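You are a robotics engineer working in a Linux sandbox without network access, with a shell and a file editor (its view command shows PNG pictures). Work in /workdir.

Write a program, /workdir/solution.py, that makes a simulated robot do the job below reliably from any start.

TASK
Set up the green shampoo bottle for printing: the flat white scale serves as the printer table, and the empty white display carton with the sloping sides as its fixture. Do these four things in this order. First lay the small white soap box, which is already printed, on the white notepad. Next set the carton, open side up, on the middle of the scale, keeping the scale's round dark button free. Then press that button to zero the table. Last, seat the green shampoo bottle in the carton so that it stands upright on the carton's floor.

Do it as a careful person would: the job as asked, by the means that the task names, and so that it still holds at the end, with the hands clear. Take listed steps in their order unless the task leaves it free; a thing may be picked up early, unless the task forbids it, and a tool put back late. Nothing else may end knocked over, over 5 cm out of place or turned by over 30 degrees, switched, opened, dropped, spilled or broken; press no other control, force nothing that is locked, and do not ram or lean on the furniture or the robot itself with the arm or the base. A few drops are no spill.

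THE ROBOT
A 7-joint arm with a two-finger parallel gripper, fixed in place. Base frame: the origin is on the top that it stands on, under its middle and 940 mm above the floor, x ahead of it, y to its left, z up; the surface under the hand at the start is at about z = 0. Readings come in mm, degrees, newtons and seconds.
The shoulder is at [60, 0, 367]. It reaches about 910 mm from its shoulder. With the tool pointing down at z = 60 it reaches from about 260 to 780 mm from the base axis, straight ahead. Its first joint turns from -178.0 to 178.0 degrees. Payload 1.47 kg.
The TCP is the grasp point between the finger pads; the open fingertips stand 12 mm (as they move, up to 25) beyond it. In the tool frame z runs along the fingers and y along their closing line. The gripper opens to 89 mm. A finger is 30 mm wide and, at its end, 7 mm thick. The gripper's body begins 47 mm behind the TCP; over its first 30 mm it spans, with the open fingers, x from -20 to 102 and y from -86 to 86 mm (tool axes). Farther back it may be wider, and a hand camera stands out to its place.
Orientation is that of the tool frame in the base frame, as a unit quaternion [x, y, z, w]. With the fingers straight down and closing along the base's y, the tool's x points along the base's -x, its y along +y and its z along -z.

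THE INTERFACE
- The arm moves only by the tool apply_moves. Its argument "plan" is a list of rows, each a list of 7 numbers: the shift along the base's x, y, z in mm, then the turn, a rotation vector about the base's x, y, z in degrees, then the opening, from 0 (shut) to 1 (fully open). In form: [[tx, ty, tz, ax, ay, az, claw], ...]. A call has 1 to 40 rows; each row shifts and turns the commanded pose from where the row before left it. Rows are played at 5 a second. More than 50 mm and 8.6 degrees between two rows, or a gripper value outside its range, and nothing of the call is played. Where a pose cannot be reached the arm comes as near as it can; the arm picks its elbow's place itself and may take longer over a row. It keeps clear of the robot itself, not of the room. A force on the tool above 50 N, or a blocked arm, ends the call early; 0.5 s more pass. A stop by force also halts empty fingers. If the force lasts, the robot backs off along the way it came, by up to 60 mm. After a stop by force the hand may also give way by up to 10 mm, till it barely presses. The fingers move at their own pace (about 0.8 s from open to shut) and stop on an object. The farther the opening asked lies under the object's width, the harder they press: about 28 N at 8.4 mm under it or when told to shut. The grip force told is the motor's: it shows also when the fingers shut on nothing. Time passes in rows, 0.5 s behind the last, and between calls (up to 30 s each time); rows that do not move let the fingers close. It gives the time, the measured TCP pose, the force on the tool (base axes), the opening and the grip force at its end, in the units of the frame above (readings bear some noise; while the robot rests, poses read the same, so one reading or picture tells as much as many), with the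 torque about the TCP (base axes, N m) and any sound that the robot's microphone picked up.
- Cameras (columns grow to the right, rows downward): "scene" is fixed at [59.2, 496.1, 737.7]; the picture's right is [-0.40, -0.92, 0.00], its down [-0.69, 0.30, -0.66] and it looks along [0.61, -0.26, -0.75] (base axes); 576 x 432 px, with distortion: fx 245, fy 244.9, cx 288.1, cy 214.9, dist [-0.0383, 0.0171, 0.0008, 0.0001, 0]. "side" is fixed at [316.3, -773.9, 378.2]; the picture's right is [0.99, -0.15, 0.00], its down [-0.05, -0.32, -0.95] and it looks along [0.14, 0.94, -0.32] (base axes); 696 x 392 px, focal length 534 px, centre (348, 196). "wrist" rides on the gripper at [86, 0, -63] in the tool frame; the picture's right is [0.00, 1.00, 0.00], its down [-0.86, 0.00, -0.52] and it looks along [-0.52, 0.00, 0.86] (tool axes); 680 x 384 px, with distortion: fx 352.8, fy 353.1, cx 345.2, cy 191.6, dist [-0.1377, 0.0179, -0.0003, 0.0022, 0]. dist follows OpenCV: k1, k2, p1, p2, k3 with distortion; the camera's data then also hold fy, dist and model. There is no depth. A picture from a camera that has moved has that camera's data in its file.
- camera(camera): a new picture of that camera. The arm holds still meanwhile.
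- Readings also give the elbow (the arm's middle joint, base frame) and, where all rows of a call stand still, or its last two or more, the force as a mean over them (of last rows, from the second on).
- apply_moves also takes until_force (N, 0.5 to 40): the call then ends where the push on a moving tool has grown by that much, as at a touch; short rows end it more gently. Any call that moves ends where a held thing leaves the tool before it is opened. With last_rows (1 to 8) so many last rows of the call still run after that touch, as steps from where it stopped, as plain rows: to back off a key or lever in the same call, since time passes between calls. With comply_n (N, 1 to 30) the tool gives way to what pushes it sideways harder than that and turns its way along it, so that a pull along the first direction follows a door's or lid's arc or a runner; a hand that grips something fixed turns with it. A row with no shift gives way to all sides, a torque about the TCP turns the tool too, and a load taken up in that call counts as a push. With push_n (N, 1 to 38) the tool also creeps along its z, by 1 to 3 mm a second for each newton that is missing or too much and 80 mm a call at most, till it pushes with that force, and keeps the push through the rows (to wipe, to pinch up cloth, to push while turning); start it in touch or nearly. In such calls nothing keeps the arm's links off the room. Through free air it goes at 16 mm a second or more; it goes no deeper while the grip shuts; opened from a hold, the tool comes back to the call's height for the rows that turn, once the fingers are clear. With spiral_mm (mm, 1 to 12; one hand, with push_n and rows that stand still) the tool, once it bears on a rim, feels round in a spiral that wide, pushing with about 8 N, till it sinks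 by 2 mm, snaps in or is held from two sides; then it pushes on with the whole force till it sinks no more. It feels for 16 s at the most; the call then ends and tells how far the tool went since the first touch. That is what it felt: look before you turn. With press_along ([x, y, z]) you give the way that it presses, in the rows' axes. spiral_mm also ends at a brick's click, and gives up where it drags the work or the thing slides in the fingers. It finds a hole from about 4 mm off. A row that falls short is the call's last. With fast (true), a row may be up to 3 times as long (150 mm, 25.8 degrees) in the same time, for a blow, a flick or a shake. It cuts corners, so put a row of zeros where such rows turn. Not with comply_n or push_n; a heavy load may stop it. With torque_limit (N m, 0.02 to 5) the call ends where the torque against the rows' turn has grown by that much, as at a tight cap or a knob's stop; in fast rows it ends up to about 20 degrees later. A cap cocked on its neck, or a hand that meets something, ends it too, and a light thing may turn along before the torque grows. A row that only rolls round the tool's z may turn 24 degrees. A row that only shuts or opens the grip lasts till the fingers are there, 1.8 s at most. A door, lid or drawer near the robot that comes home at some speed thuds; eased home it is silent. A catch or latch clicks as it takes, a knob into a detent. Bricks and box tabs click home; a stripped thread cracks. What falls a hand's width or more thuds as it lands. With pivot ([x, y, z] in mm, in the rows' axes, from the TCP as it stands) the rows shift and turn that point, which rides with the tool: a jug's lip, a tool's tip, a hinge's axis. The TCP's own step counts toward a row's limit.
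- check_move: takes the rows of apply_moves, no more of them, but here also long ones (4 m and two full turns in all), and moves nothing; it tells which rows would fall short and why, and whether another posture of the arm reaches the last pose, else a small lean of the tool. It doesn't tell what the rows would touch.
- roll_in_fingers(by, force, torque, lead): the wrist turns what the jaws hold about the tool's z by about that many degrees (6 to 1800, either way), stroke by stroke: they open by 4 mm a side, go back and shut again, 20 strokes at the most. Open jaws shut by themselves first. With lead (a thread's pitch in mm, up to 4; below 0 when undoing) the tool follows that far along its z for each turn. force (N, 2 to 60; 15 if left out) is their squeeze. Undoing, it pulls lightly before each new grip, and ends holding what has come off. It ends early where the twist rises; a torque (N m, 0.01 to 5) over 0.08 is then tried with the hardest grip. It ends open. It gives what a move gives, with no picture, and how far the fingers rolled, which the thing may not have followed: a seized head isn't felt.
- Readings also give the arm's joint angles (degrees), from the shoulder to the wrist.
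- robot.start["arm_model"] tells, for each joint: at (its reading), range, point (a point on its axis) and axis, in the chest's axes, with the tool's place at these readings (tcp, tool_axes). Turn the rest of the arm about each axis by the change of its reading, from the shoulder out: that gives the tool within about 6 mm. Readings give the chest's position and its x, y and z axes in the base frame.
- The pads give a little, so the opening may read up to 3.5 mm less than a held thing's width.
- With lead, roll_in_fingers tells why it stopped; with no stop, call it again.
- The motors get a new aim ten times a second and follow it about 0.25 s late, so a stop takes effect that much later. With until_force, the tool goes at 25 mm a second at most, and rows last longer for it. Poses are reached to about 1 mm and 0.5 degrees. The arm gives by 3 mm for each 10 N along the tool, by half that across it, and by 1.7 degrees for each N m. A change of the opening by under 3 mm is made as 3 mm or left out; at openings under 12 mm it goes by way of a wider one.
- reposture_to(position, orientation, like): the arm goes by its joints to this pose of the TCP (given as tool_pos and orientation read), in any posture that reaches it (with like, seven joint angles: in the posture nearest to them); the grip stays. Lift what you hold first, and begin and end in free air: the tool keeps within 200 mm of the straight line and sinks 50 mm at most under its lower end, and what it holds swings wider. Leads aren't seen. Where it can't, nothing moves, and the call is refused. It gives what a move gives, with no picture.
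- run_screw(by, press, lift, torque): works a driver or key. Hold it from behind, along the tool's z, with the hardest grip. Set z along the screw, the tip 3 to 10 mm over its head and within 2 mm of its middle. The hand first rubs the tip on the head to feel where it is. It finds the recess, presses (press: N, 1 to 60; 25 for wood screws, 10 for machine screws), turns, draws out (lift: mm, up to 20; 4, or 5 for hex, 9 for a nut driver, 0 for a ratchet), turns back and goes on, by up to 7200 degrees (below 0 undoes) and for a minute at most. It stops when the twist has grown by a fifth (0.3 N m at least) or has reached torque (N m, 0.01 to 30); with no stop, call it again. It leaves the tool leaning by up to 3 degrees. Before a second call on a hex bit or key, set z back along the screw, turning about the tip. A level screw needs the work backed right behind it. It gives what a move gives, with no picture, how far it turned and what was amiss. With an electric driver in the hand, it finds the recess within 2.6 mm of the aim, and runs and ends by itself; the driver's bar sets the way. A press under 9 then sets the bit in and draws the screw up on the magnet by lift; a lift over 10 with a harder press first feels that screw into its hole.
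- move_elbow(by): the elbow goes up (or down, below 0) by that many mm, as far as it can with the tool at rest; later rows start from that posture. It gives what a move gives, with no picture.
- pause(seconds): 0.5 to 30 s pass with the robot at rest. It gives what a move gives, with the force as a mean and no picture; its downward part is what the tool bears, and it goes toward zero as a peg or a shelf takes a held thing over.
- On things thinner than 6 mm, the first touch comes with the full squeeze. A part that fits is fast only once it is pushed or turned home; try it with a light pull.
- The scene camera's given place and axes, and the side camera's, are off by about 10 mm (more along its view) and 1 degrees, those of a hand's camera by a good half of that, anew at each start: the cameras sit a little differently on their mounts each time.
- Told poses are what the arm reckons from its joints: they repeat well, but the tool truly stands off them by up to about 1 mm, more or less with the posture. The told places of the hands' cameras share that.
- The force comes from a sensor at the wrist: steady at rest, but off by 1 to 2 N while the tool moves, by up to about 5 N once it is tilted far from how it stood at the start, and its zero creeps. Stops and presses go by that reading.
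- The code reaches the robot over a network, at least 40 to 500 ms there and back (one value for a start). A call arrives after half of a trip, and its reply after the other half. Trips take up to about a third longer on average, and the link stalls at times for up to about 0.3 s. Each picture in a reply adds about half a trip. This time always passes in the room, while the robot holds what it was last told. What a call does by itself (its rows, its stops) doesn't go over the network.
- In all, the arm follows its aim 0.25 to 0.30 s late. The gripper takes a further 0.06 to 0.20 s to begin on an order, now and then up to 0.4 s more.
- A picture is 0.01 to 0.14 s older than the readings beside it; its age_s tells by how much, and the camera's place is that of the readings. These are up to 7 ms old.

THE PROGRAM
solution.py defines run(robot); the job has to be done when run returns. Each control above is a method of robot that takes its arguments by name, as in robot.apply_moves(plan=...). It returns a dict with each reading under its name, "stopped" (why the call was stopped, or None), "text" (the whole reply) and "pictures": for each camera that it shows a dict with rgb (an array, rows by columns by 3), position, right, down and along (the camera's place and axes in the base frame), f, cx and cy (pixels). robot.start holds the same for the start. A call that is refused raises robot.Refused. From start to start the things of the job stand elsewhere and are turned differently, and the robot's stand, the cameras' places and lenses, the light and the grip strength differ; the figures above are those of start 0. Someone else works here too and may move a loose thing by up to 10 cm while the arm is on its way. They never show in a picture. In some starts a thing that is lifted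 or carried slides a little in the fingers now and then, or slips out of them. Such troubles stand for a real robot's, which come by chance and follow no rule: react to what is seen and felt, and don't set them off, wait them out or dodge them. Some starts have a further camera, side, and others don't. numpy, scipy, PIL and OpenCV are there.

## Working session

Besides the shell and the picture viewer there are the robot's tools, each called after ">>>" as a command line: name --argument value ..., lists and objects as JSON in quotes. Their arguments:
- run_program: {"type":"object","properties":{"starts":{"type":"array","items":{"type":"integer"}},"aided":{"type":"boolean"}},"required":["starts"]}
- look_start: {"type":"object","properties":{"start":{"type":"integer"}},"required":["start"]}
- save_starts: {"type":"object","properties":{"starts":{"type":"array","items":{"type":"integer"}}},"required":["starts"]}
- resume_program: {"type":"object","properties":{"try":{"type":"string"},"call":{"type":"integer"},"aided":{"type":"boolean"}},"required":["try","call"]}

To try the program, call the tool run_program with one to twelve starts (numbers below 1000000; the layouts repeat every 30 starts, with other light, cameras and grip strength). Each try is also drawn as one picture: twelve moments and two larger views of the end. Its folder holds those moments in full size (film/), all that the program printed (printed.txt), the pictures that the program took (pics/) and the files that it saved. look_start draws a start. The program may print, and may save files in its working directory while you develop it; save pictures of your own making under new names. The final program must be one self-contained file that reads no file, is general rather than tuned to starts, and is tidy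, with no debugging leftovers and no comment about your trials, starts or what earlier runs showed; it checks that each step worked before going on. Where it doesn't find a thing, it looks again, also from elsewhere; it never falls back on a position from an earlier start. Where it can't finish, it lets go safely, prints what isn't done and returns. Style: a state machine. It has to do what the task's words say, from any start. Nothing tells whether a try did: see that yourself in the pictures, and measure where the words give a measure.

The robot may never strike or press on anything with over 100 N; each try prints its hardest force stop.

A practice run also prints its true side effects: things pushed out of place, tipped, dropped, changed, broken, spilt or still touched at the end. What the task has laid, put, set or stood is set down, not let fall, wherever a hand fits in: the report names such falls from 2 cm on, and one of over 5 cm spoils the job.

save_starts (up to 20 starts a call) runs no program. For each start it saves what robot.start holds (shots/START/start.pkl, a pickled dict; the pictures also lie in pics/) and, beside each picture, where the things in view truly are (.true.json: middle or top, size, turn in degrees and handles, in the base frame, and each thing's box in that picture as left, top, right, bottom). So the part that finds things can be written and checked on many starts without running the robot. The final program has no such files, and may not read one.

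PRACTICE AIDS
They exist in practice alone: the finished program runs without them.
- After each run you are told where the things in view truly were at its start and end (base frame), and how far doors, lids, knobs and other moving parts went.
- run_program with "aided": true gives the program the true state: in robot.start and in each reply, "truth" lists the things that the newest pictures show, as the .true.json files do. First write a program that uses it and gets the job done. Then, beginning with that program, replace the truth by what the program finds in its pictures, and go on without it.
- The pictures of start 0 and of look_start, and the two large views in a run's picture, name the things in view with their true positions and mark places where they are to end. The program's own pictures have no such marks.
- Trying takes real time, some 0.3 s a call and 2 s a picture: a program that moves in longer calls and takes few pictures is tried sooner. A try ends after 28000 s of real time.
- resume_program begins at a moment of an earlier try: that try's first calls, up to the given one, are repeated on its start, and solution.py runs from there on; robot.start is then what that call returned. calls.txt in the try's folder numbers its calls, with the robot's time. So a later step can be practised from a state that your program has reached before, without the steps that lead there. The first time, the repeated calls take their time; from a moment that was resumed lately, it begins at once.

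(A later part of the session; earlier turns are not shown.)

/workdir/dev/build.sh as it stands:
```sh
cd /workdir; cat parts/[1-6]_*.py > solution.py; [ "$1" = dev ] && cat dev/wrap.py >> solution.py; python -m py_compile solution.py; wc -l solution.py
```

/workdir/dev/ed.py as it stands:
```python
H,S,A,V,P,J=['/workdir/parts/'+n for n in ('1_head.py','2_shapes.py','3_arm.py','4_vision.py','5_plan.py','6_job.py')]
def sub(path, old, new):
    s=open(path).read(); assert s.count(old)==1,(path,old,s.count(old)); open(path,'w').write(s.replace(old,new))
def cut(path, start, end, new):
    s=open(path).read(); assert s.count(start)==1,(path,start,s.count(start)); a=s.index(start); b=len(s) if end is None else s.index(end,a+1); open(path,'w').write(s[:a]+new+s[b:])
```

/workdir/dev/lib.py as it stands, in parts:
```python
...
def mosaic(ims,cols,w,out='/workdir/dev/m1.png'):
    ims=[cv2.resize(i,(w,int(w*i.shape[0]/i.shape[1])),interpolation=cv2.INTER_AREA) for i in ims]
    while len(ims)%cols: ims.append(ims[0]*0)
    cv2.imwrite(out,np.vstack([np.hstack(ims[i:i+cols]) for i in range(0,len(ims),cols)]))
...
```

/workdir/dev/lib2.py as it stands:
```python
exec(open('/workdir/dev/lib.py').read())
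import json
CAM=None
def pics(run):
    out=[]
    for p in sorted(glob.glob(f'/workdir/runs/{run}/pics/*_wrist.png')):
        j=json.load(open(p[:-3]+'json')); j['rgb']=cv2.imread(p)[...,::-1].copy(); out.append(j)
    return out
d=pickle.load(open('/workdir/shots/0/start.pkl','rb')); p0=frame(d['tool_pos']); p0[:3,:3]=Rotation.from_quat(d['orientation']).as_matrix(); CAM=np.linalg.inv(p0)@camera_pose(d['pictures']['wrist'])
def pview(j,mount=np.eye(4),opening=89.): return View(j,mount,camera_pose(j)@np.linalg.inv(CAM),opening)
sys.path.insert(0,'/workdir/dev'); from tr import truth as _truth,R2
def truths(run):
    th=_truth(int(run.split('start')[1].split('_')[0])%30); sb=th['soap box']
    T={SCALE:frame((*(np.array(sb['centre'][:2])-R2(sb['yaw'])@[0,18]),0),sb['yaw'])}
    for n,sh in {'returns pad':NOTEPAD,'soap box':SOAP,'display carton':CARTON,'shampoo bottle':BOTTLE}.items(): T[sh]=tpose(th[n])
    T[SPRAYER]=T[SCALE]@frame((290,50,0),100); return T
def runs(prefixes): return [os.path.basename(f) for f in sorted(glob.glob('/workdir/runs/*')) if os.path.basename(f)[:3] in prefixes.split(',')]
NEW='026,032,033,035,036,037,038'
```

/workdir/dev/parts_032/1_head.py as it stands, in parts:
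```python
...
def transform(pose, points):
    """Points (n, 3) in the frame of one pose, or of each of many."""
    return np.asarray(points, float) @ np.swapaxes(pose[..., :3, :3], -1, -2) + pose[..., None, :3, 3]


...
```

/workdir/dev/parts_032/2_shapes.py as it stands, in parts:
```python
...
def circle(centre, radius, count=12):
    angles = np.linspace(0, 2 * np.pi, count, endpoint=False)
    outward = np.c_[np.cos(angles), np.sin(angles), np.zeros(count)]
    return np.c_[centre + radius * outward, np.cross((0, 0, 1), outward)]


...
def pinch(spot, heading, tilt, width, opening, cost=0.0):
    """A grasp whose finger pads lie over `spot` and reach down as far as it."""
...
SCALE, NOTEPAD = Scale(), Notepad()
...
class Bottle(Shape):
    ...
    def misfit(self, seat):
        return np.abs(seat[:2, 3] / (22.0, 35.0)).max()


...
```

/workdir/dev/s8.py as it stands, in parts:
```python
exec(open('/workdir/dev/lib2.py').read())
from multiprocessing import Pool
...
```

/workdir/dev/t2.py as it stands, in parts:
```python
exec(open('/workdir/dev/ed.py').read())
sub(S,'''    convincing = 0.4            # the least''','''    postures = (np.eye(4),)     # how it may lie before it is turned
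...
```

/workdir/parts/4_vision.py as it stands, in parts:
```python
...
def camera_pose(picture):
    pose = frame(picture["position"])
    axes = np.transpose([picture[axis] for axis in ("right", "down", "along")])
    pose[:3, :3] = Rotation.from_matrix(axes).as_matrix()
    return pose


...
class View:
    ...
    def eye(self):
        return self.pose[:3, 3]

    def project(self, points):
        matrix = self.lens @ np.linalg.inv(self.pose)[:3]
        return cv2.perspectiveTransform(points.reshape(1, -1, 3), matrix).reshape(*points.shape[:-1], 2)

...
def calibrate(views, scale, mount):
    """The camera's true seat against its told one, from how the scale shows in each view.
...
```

View /workdir/runs/041_start962837/film.png

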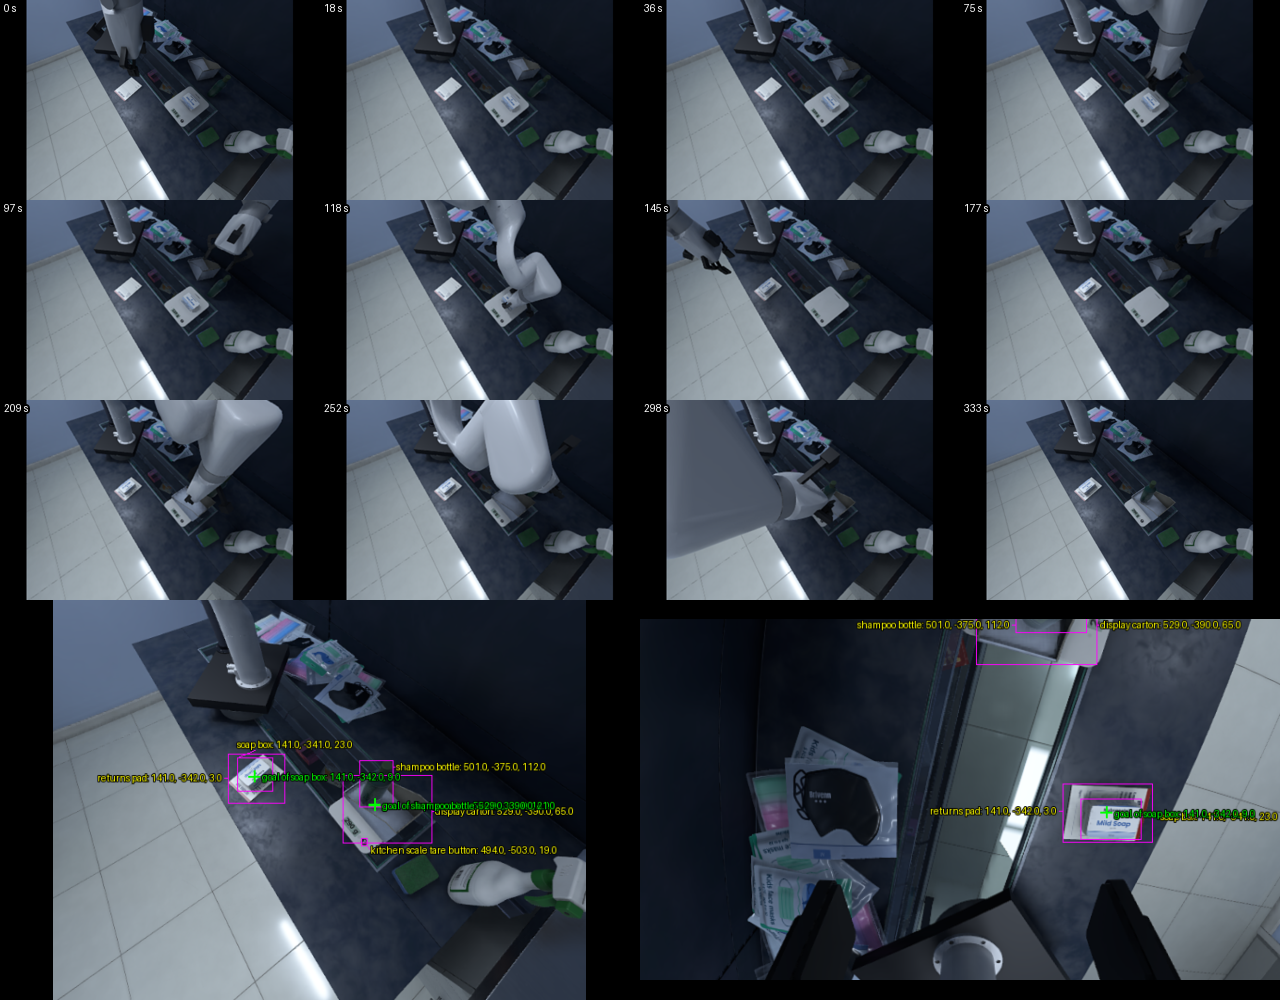

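```bash
cd /workdir/runs/041_start962837 && ls . film; ls pics | grep png | tail -14; tail -52 calls.txt | cut -c1-260
```

```text
.:
calls.txt
film
film.png
pics
printed.txt
solution.py

film:
00_0s.png
01_18s.png
02_36s.png
03_75s.png
04_97s.png
05_118s.png
06_145s.png
07_177s.png
08_209s.png
09_252s.png
10_298s.png
11_333s.png
146_wrist.png
149_wrist.png
152_wrist.png
156_wrist.png
159_wrist.png
162_wrist.png
168_wrist.png
176_wrist.png
180_wrist.png
183_wrist.png
186_wrist.png
190_wrist.png
193_wrist.png
196_wrist.png
116 238.2 s apply_moves
117 238.4 s camera
118 239.4 s check_move
119 241.4 s apply_moves
120 241.7 s camera
121 243.5 s check_move
122 246.1 s apply_moves
123 246.3 s camera
124 248.1 s check_move
125 250.1 s apply_moves
126 250.3 s camera
127 251.8 s check_move
128 255.5 s apply_moves
129 255.8 s camera
130 259.4 s check_move
131 261.2 s apply_moves
132 261.4 s camera
133 266.4 s apply_moves
134 266.7 s camera
135 270.4 s apply_moves
136 272.1 s apply_moves
137 273.8 s check_move
138 275.6 s apply_moves
139 280.4 s apply_moves
140 280.6 s camera
141 283.8 s apply_moves
142 286.5 s apply_moves
143 288.1 s apply_moves
144 290.6 s apply_moves
145 291.3 s check_move
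146 292.7 s apply_moves
147 293.0 s camera
148 294.8 s check_move
149 297.7 s apply_moves
150 298.0 s camera
151 299.8 s check_move
152 303.6 s apply_moves
153 303.9 s camera
154 306.5 s check_move
155 309.5 s apply_moves
156 309.8 s camera
157 311.6 s check_move
158 313.9 s apply_moves
159 314.2 s camera
160 316.6 s check_move
161 320.6 s apply_moves
162 320.8 s camera
163 322.5 s check_move
164 324.7 s apply_moves
165 324.9 s camera
166 328.4 s check_move
167 333.0 s apply_moves
```

```bash
cd /workdir && python - <<'E'
exec(open('/workdir/dev/lib.py').read())
fs=sorted(glob.glob('runs/041_start962837/pics/*_wrist.png'))[-12:]
ims=[]
for f in fs:
    im=cv2.imread(f); im=np.clip(255*(im/255*1.4)**.75,0,255).astype(np.uint8); cv2.putText(im,os.path.basename(f),(5,20),0,.7,(0,255,0),2); ims.append(im)
mosaic(ims,3,600)
E
```

```text
(no output)
```

View /workdir/dev/m1.png

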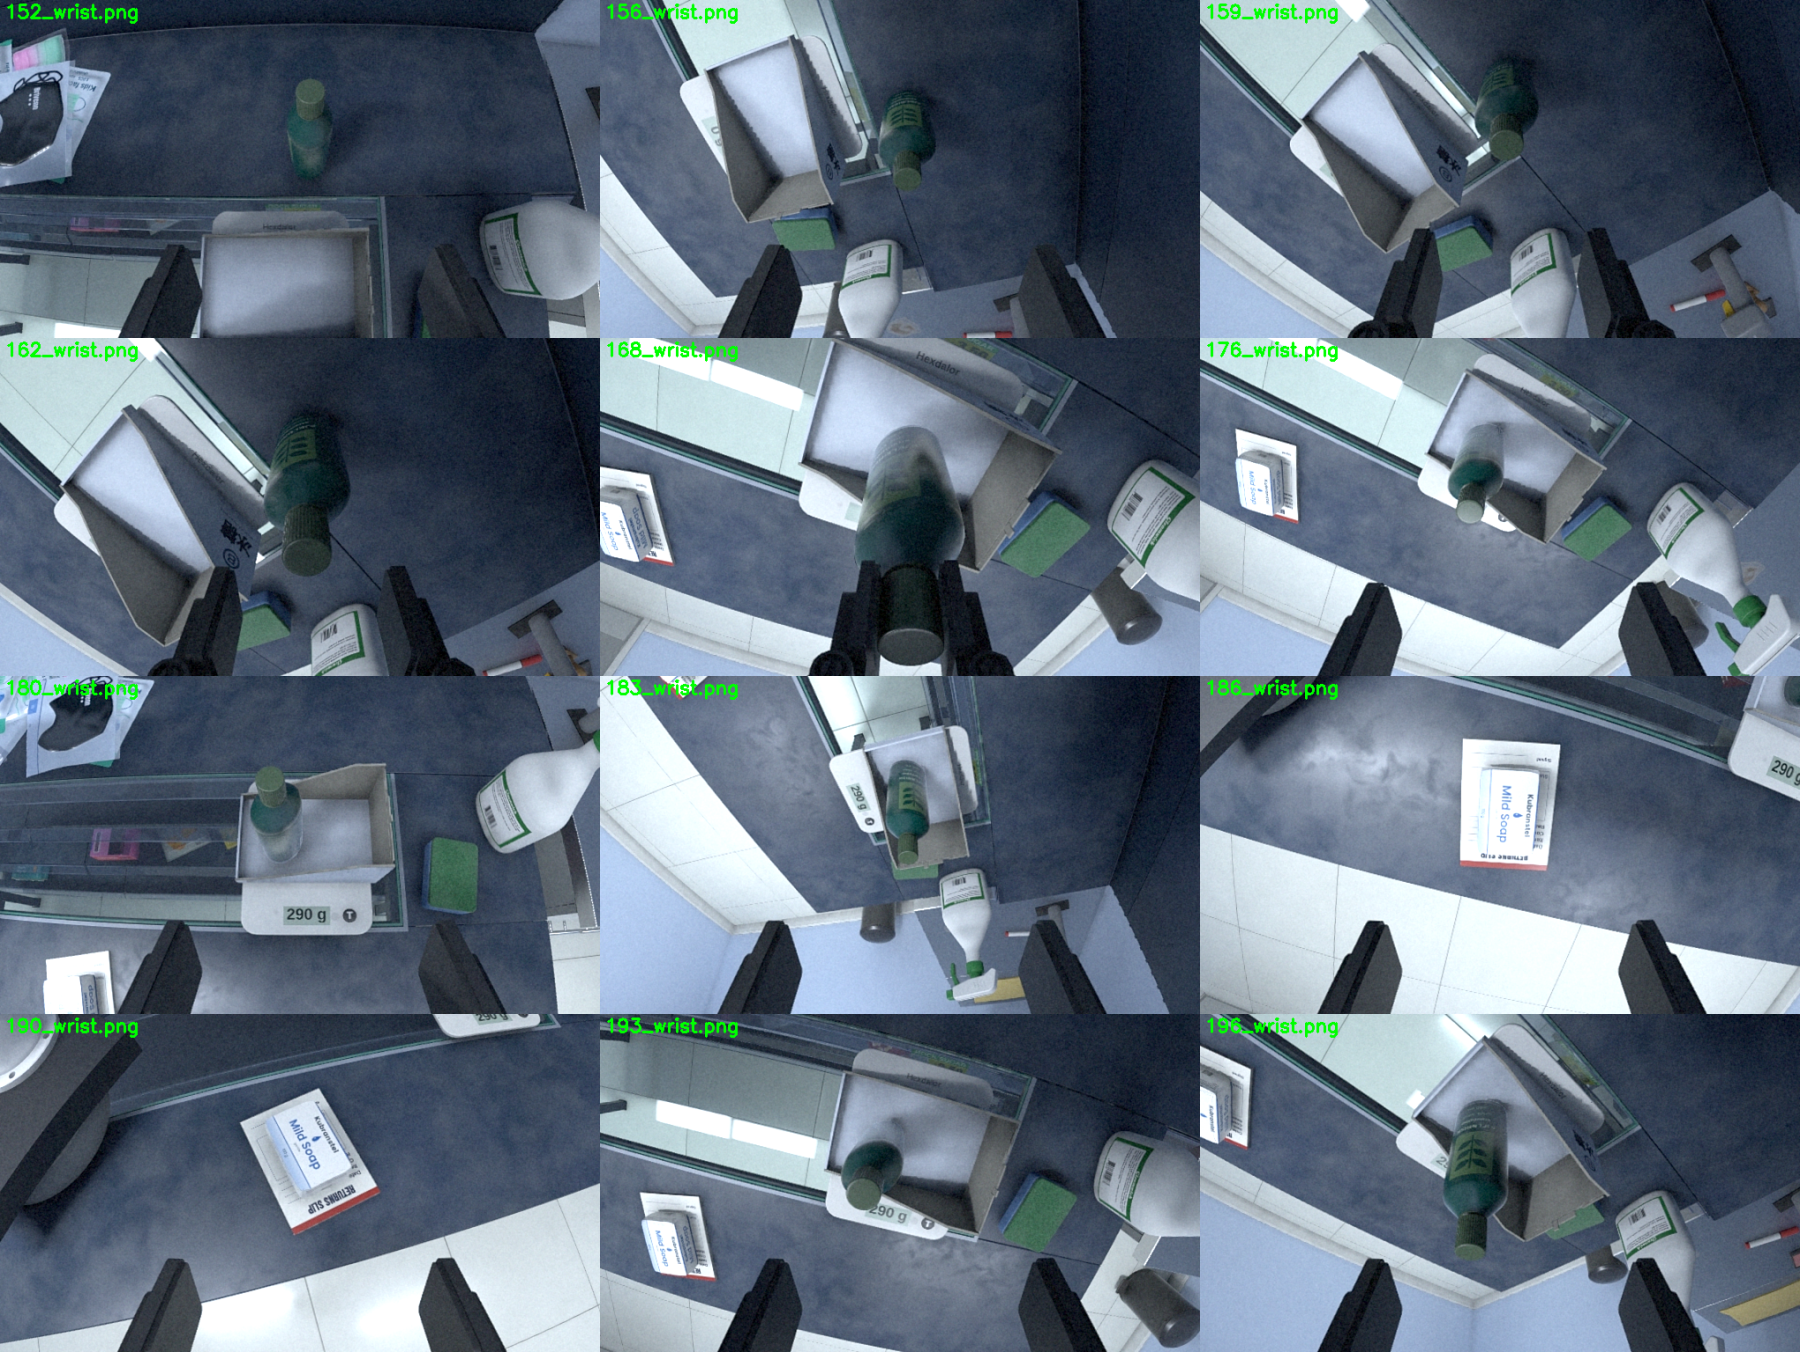

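```bash
cd /workdir && cat > dev/h1.py <<'E'
exec(open('/workdir/dev/lib2.py').read())
run='041_start962837'
P=pics(run); names=[os.path.basename(p) for p in sorted(glob.glob(f'/workdir/runs/{run}/pics/*_wrist.png'))]
T=truths(run)
views=[pview(j) for j in P[1:11]]
mount,sc=calibrate(views,T[SCALE],np.eye(4)); print(mount[:3,3],sc[:3,3])
i=names.index('168_wrist.png')
for k in (i-2,i-1,i,i+1):
    t=camera_pose(P[k])@np.linalg.inv(CAM); print(names[k],t[:3,3].round(1),'z',t[:3,2].round(2),'x',t[:3,0].round(2))
v=pview(P[i],mount,24.)
tool=camera_pose(P[i])@np.linalg.inv(CAM)
tilt=np.degrees(np.arccos(-tool[2,2])); print('tilt',tilt)
ims=[]
for tl in (round(tilt),-round(tilt)):
    g=pinch((0,0,151),0,tl,24.,58.); b=tool@np.linalg.inv(g.pose)
    if b[2,2]>.99: break
print('expected bottle',b[:3,3],b[:3,2])
im=np.clip(255*(v.rgb/255*1.4)**.75,0,255).astype(np.uint8)[...,::-1].copy()
for c in (circle((0,0,2),22,40),circle((0,0,181.5),11.8,30),circle((0,0,151),12,30),circle((0,0,120),28,40)):
    for u in v.project(transform(b,c[:,:3])): cv2.circle(im,(int(u[0]*16),int(u[1]*16)),14,(0,255,255),-1,cv2.LINE_AA,4)
cv2.imwrite('dev/m1.png',cv2.resize(im,None,fx=2,fy=2))
E
python dev/h1.py
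```

```text
[-2.09 -4.24 -7.73] [ 516.49 -400.86    0.  ]
159_wrist.png [ 671.5 -300.3  301.2] z [ 0.  0. -1.] x [-0.14  0.99  0.  ]
162_wrist.png [ 671.4 -300.3  224.4] z [ 0.  0. -1.] x [-0.14  0.99  0.  ]
168_wrist.png [ 529.9 -388.1  242.1] z [ 0. -0. -1.] x [ 0.38  0.92 -0.  ]
176_wrist.png [ 541.8 -342.9  351. ] z [ 0. -0. -1.] x [ 0.25  0.97 -0.  ]
tilt 0.18219898058632264
expected bottle [ 529.92 -388.61   65.94] [-0.  0.  1.]
```

View /workdir/dev/m1.png

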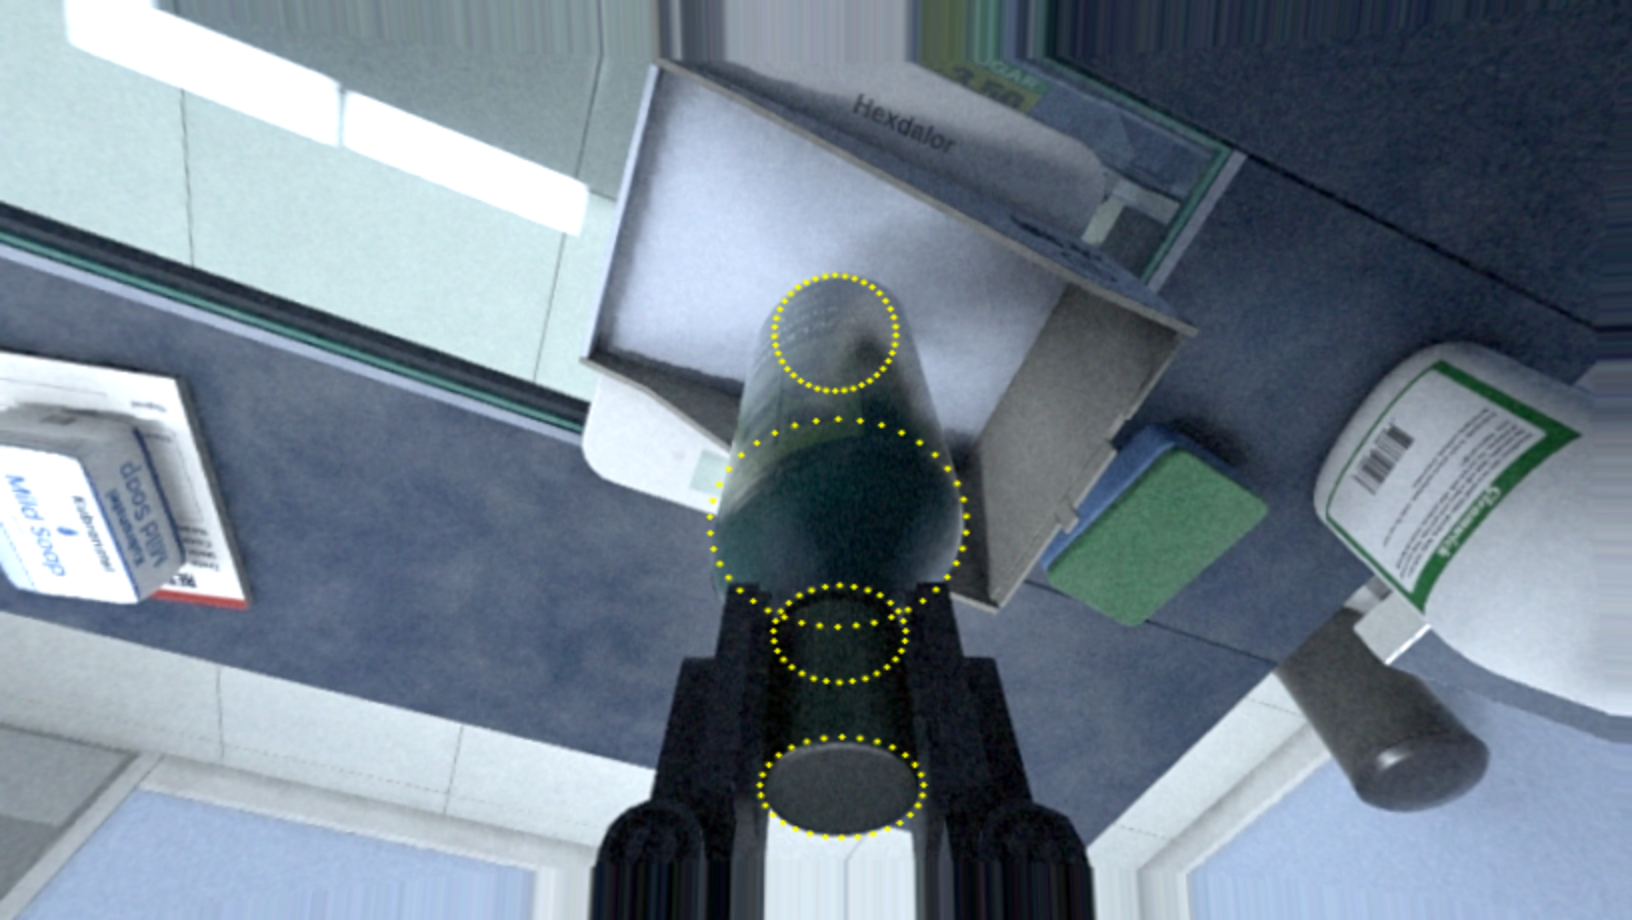

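```bash
cd /workdir && cat dev/resume.sh dev/wrap.py; cp solution.py dev/solution_039.py; cat runs/041_start962837/pics/176_wrist.json | head -50
```

```text
# usage: resume.sh RUN SHOT  (dev only: preloads the room as it was at that shot)
cd /workdir; bash dev/build.sh dev; python - "$@" <<'Q'
import pickle,sys,re
exec(open('dev/p1.py').read().split('if __name__')[0])
run,i=sys.argv[1],int(sys.argv[2]); s=load(run)[i]; n=int(run.split('start')[1].split('_')[0])%30
d=pickle.load(open(f'shots/{n}/start.pkl','rb')); w=world(n)[1]
l=lambda a: np.array(a).tolist()
open('solution.py','a').write(f'''
_init=Job.__init__
def init(self,robot):
    robot.start.setdefault('arm_model',{ {k:l(v) for k,v in d['arm_model'].items()} })
    robot.start.setdefault('chest position',{l(d['chest position'])})
    robot.start['pictures']=robot.camera(camera='wrist')['pictures']
    _init(self,robot)
    N={{str(x):x for x in (*NEEDED,SPRAYER)}}
    self.room.poses={{N[k]:np.array(v) for k,v in { {k:l(v) for k,v in s['room'].items()} }.items()}}
    self.room.panel=np.array({l(s['panel'])}); self.eyes.mount=np.array({l(s['mount'])})
    self.done={{SOAP,CARTON,SCALE}}; self.placed={{SOAP,CARTON}}; self.bottles_place=np.array({l(w[BOTTLE])})
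Job.__init__=init
Job.survey=lambda self: State.CHOOSE
_go=Mover.go
def go(self,poses,**k):
    _go(self,poses,**k)
    if D.job.holding:
        self.picture(); t=D.raw.get(D.job.subject); p=self.pose@np.linalg.inv(D.job.transfer.grasp.pose)
        L('   held: model',D.job.subject.middle(p).round(),round(np.degrees(np.arccos(min(p[2,2],1)))),'true',t['centre'],t.get('tilt'),'torque',self.reading['ft_torque'],'F',self.reading['wrist_force'],self.reading['gripper_force'])
Mover.go=go
''')
Q
python -m py_compile solution.py


# ======== dev wrapper
import pickle, time, traceback
TRUE={'kitchen scale':SCALE,'returns pad':NOTEPAD,'soap box':SOAP,'display carton':CARTON,'shampoo bottle':BOTTLE,'spray bottle':SPRAYER}
class D: shots=[]; raw={}; state=''; f=None; job=None; rob=None; moved={}
def L(*a):
    t=D.job.mover.reading['time'] if D.job else 0
    D.f.write(f'{t:6.1f} '+' '.join(str(x) for x in a).replace("the force on the tool changed by as much as was asked; the commanded pose now lies on the row's line, as far along as the tool got",'touch')+'\n'); D.f.flush()
def note(truth):
    for t in truth or []:
        if t['name'] in TRUE and 'centre' in t:
            sh=TRUE[t['name']]; old=D.raw.get(sh); D.raw[sh]=t
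            if old and (np.abs(np.subtract(old['centre'],t['centre'])).max()>3): L('   [truth]',sh,old['centre'],old.get('yaw'),'->',t['centre'],t.get('yaw'),'tilt',t.get('tilt'))
def verr(sh,p):
    t=D.raw.get(sh)
    if not t: return ''
    return f"err {(sh.middle(p)-t['centre']).round().astype(int)} {'' if sh is BOTTLE or 'yaw' not in t else round(wrap(bearing(p[:3,0])-t['yaw']))}"
def _picture(self):
    r=self.robot.camera(camera='wrist'); note(r.get('truth')); p=dict(r['pictures']['wrist'])
    D.shots.append(dict(tag=f'{D.state} {D.job.subject or ""}',pic=p,truth=r.get('truth'),known={str(k):v for k,v in D.raw.items()},room={str(k):v for k,v in D.job.room.poses.items()},mount=D.job.eyes.mount,panel=D.job.room.panel,read={k:v for k,v in self.reading.items() if k not in('pictures','truth')}))
    return p
Mover.picture=_picture
def patch(cls,name,after):
    f=getattr(cls,name)
    def g(self,*a,**k):
        r=f(self,*a,**k); after(self,r,*a,**k); return r
    setattr(cls,name,g)
def _find(self,r,sh,views):
    p=self.room[sh]; m=Match(sh,p,views,self.room.screens(sh))
    L(f'   find {sh} #{len(D.shots)-1} n{len(views)} {r} m {m(p[None],1.8)[0]:.2f} cov {m.cover:.2f} at',p[:3,3].round().astype(int),verr(sh,p))
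patch(Eyes,'find',_find)
patch(Eyes,'candidates',lambda s,r,sh,views,*a: len(views)>3 and L(f'   cands {sh}',[(p[:3,3].round().astype(int).tolist(),round(m,2)) for p,m in r][:3],verr(sh,r[0][0]) if r else ''))
patch(Eyes,'align',lambda s,r,views,g: L('   align',r,s.mount[:3,3].round(1),Rotation.from_matrix(s.mount[:3,:3]).as_rotvec(degrees=True).round(2),verr(SCALE,s.room[SCALE]) if r else ''))
patch(Eyes,'take_stock',lambda s,r,views: L('   panel',None if s.room.panel is None or SCALE not in s.room else (local(s.room.panel,s.room[SCALE][:3,3])[0].round(),round(wrap(bearing(s.room.panel[:3,0])-bearing(s.room[SCALE][:3,0])),1))))
patch(Mover,'follow',lambda s,r,poses,**k: r and L('   stop:','touch' if 'changed by as much' in r else r[:140],'dz',(s.pose[2,3]-poses[-1][2,3]).round(1),'F',s.reading['wrist_force'],'open',s.reading['opening']))
patch(Mover,'set_grip',lambda s,r,o: L('   grip',o,'->',s.reading['opening']))
patch(Mover,'take_posture',lambda s,r,j: L('   reposture',s.joints.round()))
patch(Mover,'raise_elbow',lambda s,r: L('   elbow',s.joints.round()))
def _allows(s,r,way):
    if not D.job.holding: return r or L("   way refused by check_move",s.joints.round(),way[-1][:3,3].round())
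    g=D.job.transfer.grasp; L('   way',r,[round((p@np.linalg.inv(g.pose))[2,3]) for p in way[::3]],'grasp',g.pose[:3,3].round(),'tilt',round(np.degrees(np.arcsin(g.pose[2,0]))),'J',s.joints.round())
patch(Mover,'allows',_allows)
def _state(name):
    f=getattr(Job,name)
    def g(self):
        D.state=name
        if name!='choose': L(name.upper(),self.subject or '')
        try: return f(self)
        except Exception as e: L('!! SETBACK',type(e).__name__,e); raise
    setattr(Job,name,g)
for _s in State:
    if _s is not State.END: _state(_s.name.lower())
def run(robot):
    _rp=robot.reposture_to
    def rp(**k):
        try: return _rp(**k)
        except robot.Refused as e: L('   refused reposture',str(e)[:150],D.job.mover.joints.round(),np.round(k['like'])); raise
    try: robot.reposture_to=rp
    except Exception: pass
    D.f=open('dev.txt','w'); note(robot.start.get('truth')); t0=time.process_time()
    try:
        D.job=Job(robot); D.job.run()
    except Exception: L(traceback.format_exc()); raise
    finally:
        L('END done',[str(s) for s in D.job.done],'cpu',round(time.process_time()-t0),'pics',len(D.shots),'setbacks',D.job.setbacks)
        pickle.dump(D.shots,open('shots.pkl','wb'))
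{"position": [564.2, -260.1, 414.3], "right": [0.9674, -0.2533, 0.0015], "down": [-0.2173, -0.8267, 0.5191], "along": [-0.1302, -0.5025, -0.8548], "f": 352.8, "cx": 345.2, "cy": 191.6, "fy": 353.1, "dist": [-0.1377, 0.0179, -0.0003, 0.0022, 0], "model": "radial", "age_s": 0.017}
```

```bash
cd /workdir && cat > solution.py <<'E'
def run(robot):
    def show(tag):
        r = robot.camera(camera="wrist")
        print(tag, [(t["name"], t.get("centre"), t.get("tilt")) for t in r["truth"] if t["name"] in ("shampoo bottle", "display carton")])
    s = robot.start
    print({k: s.get(k) for k in ("time", "tool_pos", "orientation", "opening", "wrist_force", "ft_torque", "stopped")})
    show("now")
E
```

```text
(no output)
```

>>> resume_program --try "041_start962837" --call 143 --aided true

```text
start 962837: the program ran to its end; ended at 289 s after 1 calls; force stops 0; side effects: shampoo is still touched; picture: runs/042_start962837/film.png
truly, at the start (base frame, mm): soap box middle [529.0, -390.0, 35.0], turned -45.0 degrees; returns pad middle [141.0, -341.0, 3.0], turned 147.0 degrees; display carton middle [604.0, -103.0, 48.0], turned -157.0 degrees; kitchen scale pan top [529.0, -390.0, 18.0], turned -45.0 degrees; kitchen scale tare button middle [494.0, -503.0, 19.0], slid to -0.0 (shut 0.0, open 2.0); shampoo bottle middle [670.0, -301.0, 91.0], turned -139.0 degrees; kitchen scale middle [516.0, -403.0, 9.0], turned -45.0 degrees
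truly, at the end (base frame, mm): soap box middle [141.0, -341.0, 23.0], turned -123.0 degrees; returns pad middle [141.0, -342.0, 3.0], turned 147.0 degrees; display carton middle [529.0, -390.0, 65.0], turned -135.0 degrees; kitchen scale pan top [529.0, -390.0, 18.0], turned -45.0 degrees; kitchen scale tare button middle [494.0, -503.0, 19.0], slid to -0.0 (shut 0.0, open 2.0); shampoo bottle middle [515.0, -383.0, 113.0], turned -170.0 degrees; display carton top [529.0, -390.0, 21.0], turned -135.0 degrees; kitchen scale middle [516.0, -403.0, 9.0], turned -45.0 degrees; sponge middle [630.0, -565.0, 16.0]; spray bottle trigger middle [736.0, -602.0, 225.0], turned to -0.0 degrees (shut 0.0, open 20.0); spray bottle middle [757.0, -572.0, 135.0], turned 55.0 degrees
truly, parts that move: kitchen scale tare button slides from 0 (shut) to 2 (open) mm: -0 at the start, -0 to 2 on the way, -0 at the end; spray bottle trigger turns from 0 (shut) to 20 (open) degrees: -0 at the start, -0 to -0 on the way, -0 at the end
{'time': 288.1, 'tool_pos': [529.9, -389.4, 197.0], 'orientation': [0.832, 0.555, 0.0, 0.002], 'opening': 47.6, 'wrist_force': [-0.2, 0.0, -1.5], 'ft_torque': [-0.02, -0.08, 0.0], 'stopped': None}
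now [('display carton', [529.0, -390.0, 65.0], 0), ('shampoo bottle', [515.0, -383.0, 113.0], 3), ('display carton', None, None)]
```

>>> resume_program --try "041_start962837" --call 144 --aided true

```text
start 962837: the program ran to its end; ended at 291 s after 1 calls; force stops 0; side effects: none; picture: runs/043_start962837/film.png
truly, at the start (base frame, mm): soap box middle [529.0, -390.0, 35.0], turned -45.0 degrees; returns pad middle [141.0, -341.0, 3.0], turned 147.0 degrees; display carton middle [604.0, -103.0, 48.0], turned -157.0 degrees; kitchen scale pan top [529.0, -390.0, 18.0], turned -45.0 degrees; kitchen scale tare button middle [494.0, -503.0, 19.0], slid to -0.0 (shut 0.0, open 2.0); shampoo bottle middle [670.0, -301.0, 91.0], turned -139.0 degrees; kitchen scale middle [516.0, -403.0, 9.0], turned -45.0 degrees
truly, at the end (base frame, mm): soap box middle [141.0, -341.0, 23.0], turned -123.0 degrees; returns pad middle [141.0, -342.0, 3.0], turned 147.0 degrees; display carton middle [529.0, -390.0, 65.0], turned -135.0 degrees; kitchen scale pan top [529.0, -390.0, 18.0], turned -45.0 degrees; kitchen scale tare button middle [494.0, -503.0, 19.0], slid to -0.0 (shut 0.0, open 2.0); shampoo bottle middle [501.0, -375.0, 112.0], turned -170.0 degrees; display carton top [529.0, -390.0, 21.0], turned -135.0 degrees; kitchen scale middle [516.0, -403.0, 9.0], turned -45.0 degrees; spray bottle trigger middle [736.0, -602.0, 225.0], turned to -0.0 degrees (shut 0.0, open 20.0); sponge middle [630.0, -565.0, 16.0]; spray bottle middle [757.0, -572.0, 135.0], turned 55.0 degrees
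truly, parts that move: kitchen scale tare button slides from 0 (shut) to 2 (open) mm: -0 at the start, -0 to -0 on the way, -0 at the end; spray bottle trigger turns from 0 (shut) to 20 (open) degrees: -0 at the start, -0 to -0 on the way, -0 at the end
{'time': 290.6, 'tool_pos': [530.2, -388.7, 322.9], 'orientation': [0.832, 0.555, 0.0, 0.002], 'opening': 47.6, 'wrist_force': [-0.3, -0.3, 0.0], 'ft_torque': [0.04, -0.06, -0.01], 'stopped': None}
now [('display carton', [529.0, -390.0, 65.0], 0), ('shampoo bottle', [501.0, -375.0, 112.0], 0), ('display carton', None, None)]
```

```bash
cd /workdir && bash dev/build.sh && cmp solution.py dev/solution_039.py && echo restored
```

```text
1753 solution.py
restored
```

```bash
cd /workdir && cat > solution.py <<'E'
def run(robot):
    def show(tag, s):
        r = robot.camera(camera="wrist")
        print(tag, {k: s.get(k) for k in ("time", "opening", "wrist_force", "ft_torque")}, [(t["centre"], t.get("tilt")) for t in r["truth"] if t["name"] in ("shampoo bottle",)])
    show("now", robot.start)
    show("pause", robot.pause(seconds=2))
    for o in (27, 31, 36, 48):
        show(f"open {o}", robot.apply_moves(plan=[[0, 0, 0, 0, 0, 0, o / 89]] * 2))
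    for _ in range(3):
        show("pause", robot.pause(seconds=1))
    for _ in range(4):
        show("up", robot.apply_moves(plan=[[0, 0, 15, 0, 0, 0, 48 / 89]]))
E
```

```text
(no output)
```

>>> resume_program --try "041_start962837" --call 142 --aided true

```text
start 962837: the program ran to its end; ended at 309 s after 25 calls; force stops 0; side effects: none; picture: runs/044_start962837/film.png
truly, at the start (base frame, mm): soap box middle [529.0, -390.0, 35.0], turned -45.0 degrees; returns pad middle [141.0, -341.0, 3.0], turned 147.0 degrees; display carton middle [604.0, -103.0, 48.0], turned -157.0 degrees; kitchen scale pan top [529.0, -390.0, 18.0], turned -45.0 degrees; kitchen scale tare button middle [494.0, -503.0, 19.0], slid to -0.0 (shut 0.0, open 2.0); shampoo bottle middle [670.0, -301.0, 91.0], turned -139.0 degrees; kitchen scale middle [516.0, -403.0, 9.0], turned -45.0 degrees
truly, at the end (base frame, mm): soap box middle [141.0, -341.0, 23.0], turned -123.0 degrees; returns pad middle [141.0, -342.0, 3.0], turned 147.0 degrees; display carton middle [529.0, -390.0, 65.0], turned -135.0 degrees; kitchen scale pan top [529.0, -390.0, 18.0], turned -45.0 degrees; kitchen scale tare button middle [494.0, -503.0, 19.0], slid to -0.0 (shut 0.0, open 2.0); shampoo bottle middle [525.0, -387.0, 112.0], turned -171.0 degrees; display carton top [529.0, -390.0, 21.0], turned -135.0 degrees; kitchen scale middle [516.0, -403.0, 9.0], turned -45.0 degrees; spray bottle trigger middle [736.0, -602.0, 225.0], turned to -0.0 degrees (shut 0.0, open 20.0); sponge middle [630.0, -565.0, 16.0]; spray bottle middle [757.0, -572.0, 135.0], turned 55.0 degrees
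truly, parts that move: kitchen scale tare button slides from 0 (shut) to 2 (open) mm: -0 at the start, -0 to 2 on the way, -0 at the end; spray bottle trigger turns from 0 (shut) to 20 (open) degrees: -0 at the start, -0 to -0 on the way, -0 at the end
now {'time': 286.5, 'opening': 23.6, 'wrist_force': [-0.4, -0.2, -1.8], 'ft_torque': [0.1, -0.02, 0.0]} [([529.0, -389.0, 112.0], 0)]
pause {'time': 289.6, 'opening': 23.6, 'wrist_force': [-0.3, -0.1, -2.8], 'ft_torque': [0.02, -0.05, 0.0]} [([529.0, -389.0, 112.0], 0)]
open 27 {'time': 291.4, 'opening': 26.8, 'wrist_force': [-0.4, 0.2, -0.3], 'ft_torque': [-0.03, -0.03, 0.0]} [([527.0, -388.0, 112.0], 1)]
open 31 {'time': 293.2, 'opening': 30.8, 'wrist_force': [-0.3, 0.0, -1.4], 'ft_torque': [0.0, -0.08, 0.01]} [([526.0, -387.0, 112.0], 0)]
open 36 {'time': 294.9, 'opening': 36.0, 'wrist_force': [0.0, -0.4, 0.3], 'ft_torque': [0.08, 0.01, 0.0]} [([525.0, -387.0, 112.0], 0)]
open 48 {'time': 296.7, 'opening': 48.0, 'wrist_force': [0.1, -0.4, 0.0], 'ft_torque': [0.06, 0.0, 0.0]} [([525.0, -387.0, 112.0], 0)]
pause {'time': 298.9, 'opening': 48.0, 'wrist_force': [0.1, -0.3, 0.3], 'ft_torque': [0.06, 0.01, 0.01]} [([525.0, -387.0, 112.0], 0)]
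pause {'time': 301.0, 'opening': 48.0, 'wrist_force': [0.0, -0.4, 0.2], 'ft_torque': [0.07, -0.01, 0.0]} [([525.0, -387.0, 112.0], 0)]
pause {'time': 303.1, 'opening': 48.0, 'wrist_force': [0.1, -0.4, 0.2], 'ft_torque': [0.07, 0.01, 0.0]} [([525.0, -387.0, 112.0], 0)]
up {'time': 304.5, 'opening': 47.6, 'wrist_force': [0.0, -0.5, -0.2], 'ft_torque': [0.09, -0.01, -0.01]} [([525.0, -387.0, 112.0], 0)]
up {'time': 306.0, 'opening': 48.0, 'wrist_force': [-0.1, -0.3, -0.1], 'ft_torque': [0.05, -0.02, 0.0]} [([525.0, -387.0, 112.0], 0)]
up {'time': 307.6, 'opening': 48.0, 'wrist_force': [0.0, -0.3, 0.1], 'ft_torque': [0.05, -0.01, -0.01]} [([525.0, -387.0, 112.0], 0)]
up {'time': 308.9, 'opening': 48.0, 'wrist_force': [0.0, -0.2, 0.2], 'ft_torque': [0.03, 0.0, -0.01]} [([525.0, -387.0, 112.0], 0)]
```

```bash
cd /workdir && bash dev/build.sh && cmp solution.py dev/solution_039.py && echo restored
```

```text
1753 solution.py
restored
```

```bash
cd /workdir && python - <<'E'
exec(open('/workdir/dev/lib.py').read())
fs=sorted(glob.glob('runs/041_start159529/pics/*_wrist.png')); print(len(fs))
ims=[]
for f in fs[26:44]:
    im=cv2.imread(f); im=np.clip(255*(im/255*1.4)**.75,0,255).astype(np.uint8); cv2.putText(im,os.path.basename(f),(5,20),0,.7,(0,255,0),2); ims.append(im)
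mosaic(ims,4,440)
E
```

```text
60
```

View /workdir/dev/m1.png

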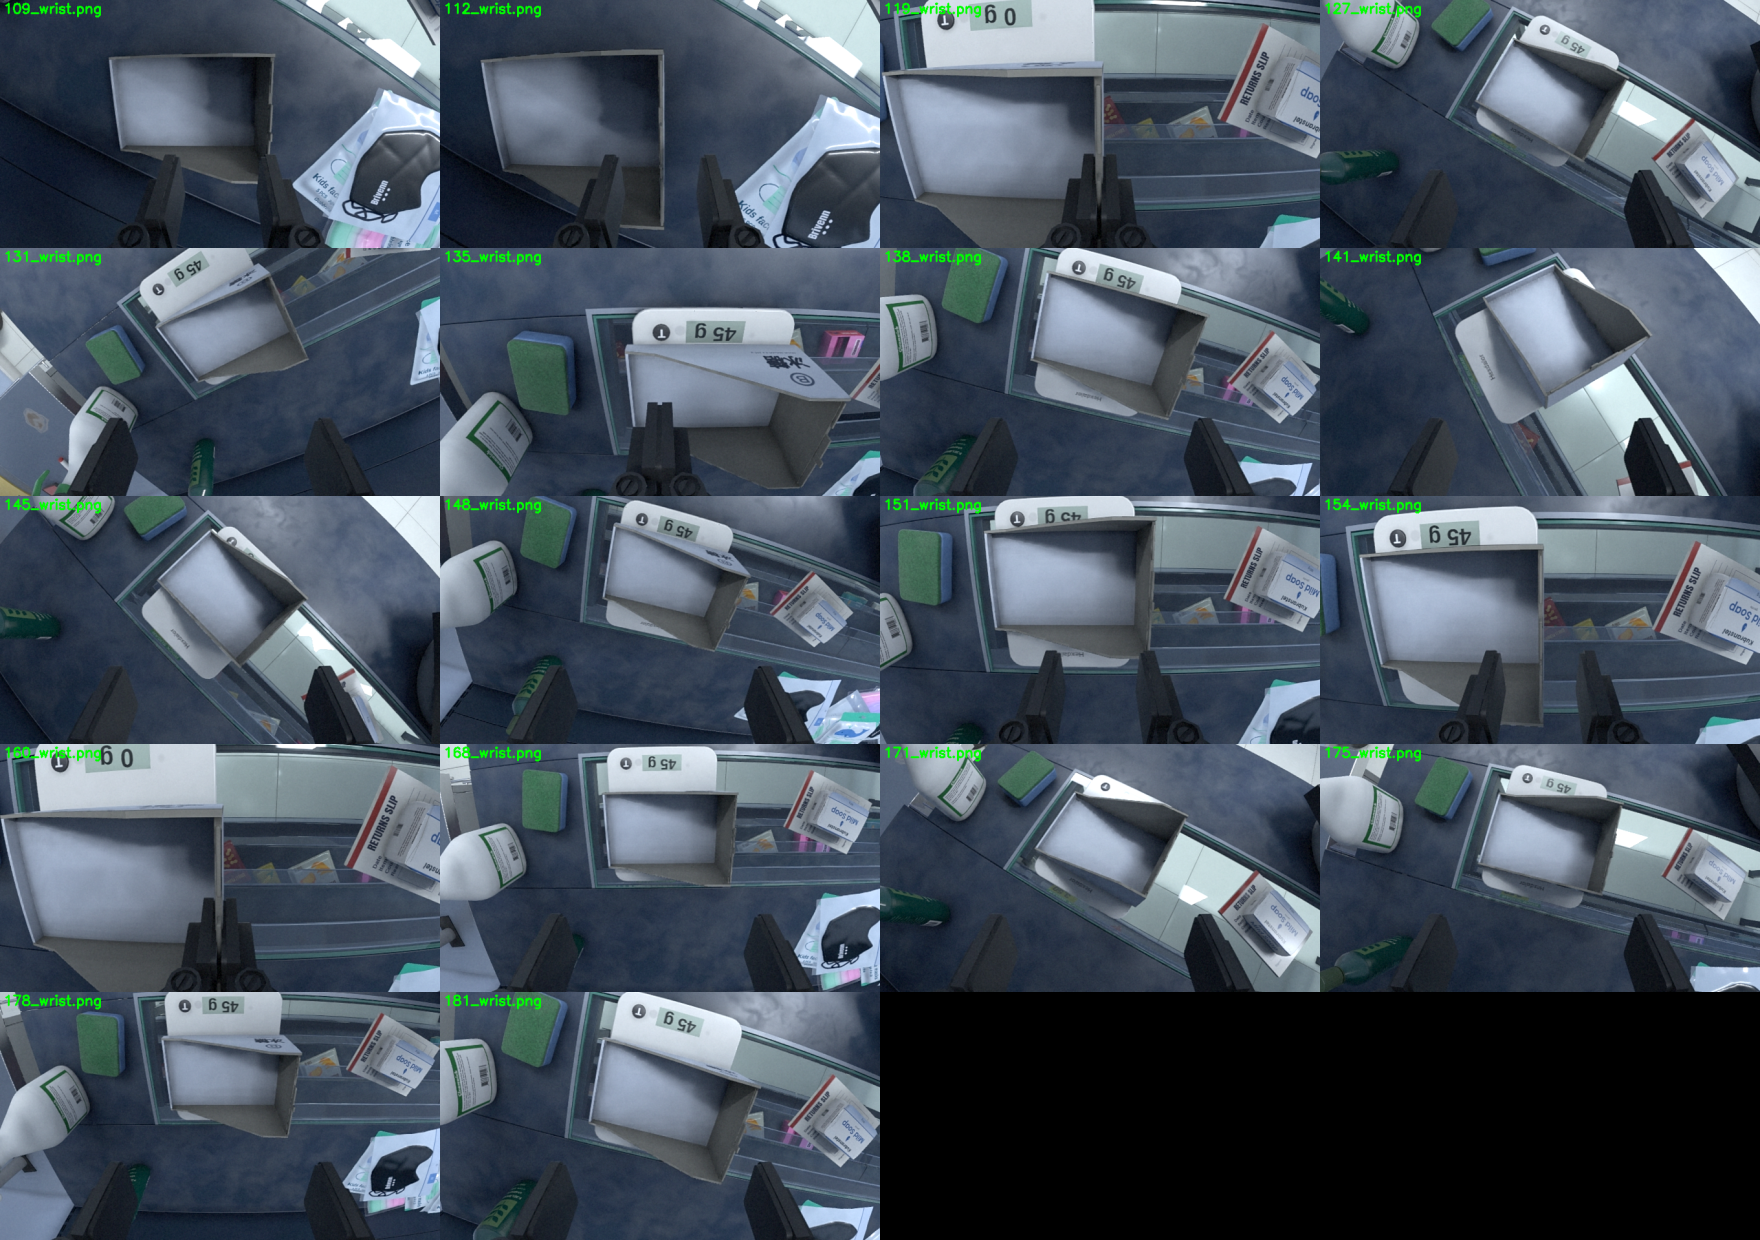

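```bash
cd /workdir && python - <<'E'
exec(open('dev/ed.py').read())
sub(S,"        return np.abs(seat[:2, 3] / (22.0, 35.0)).max()\n","        return np.hypot(*seat[:2, 3]) / 20.0\n")
E
bash dev/build.sh && diff solution.py dev/solution_039.py; cp solution.py dev/solution_045.py
```

```text
1753 solution.py
393c393
<         return np.hypot(*seat[:2, 3]) / 20.0
---
>         return np.abs(seat[:2, 3] / (22.0, 35.0)).max()
```

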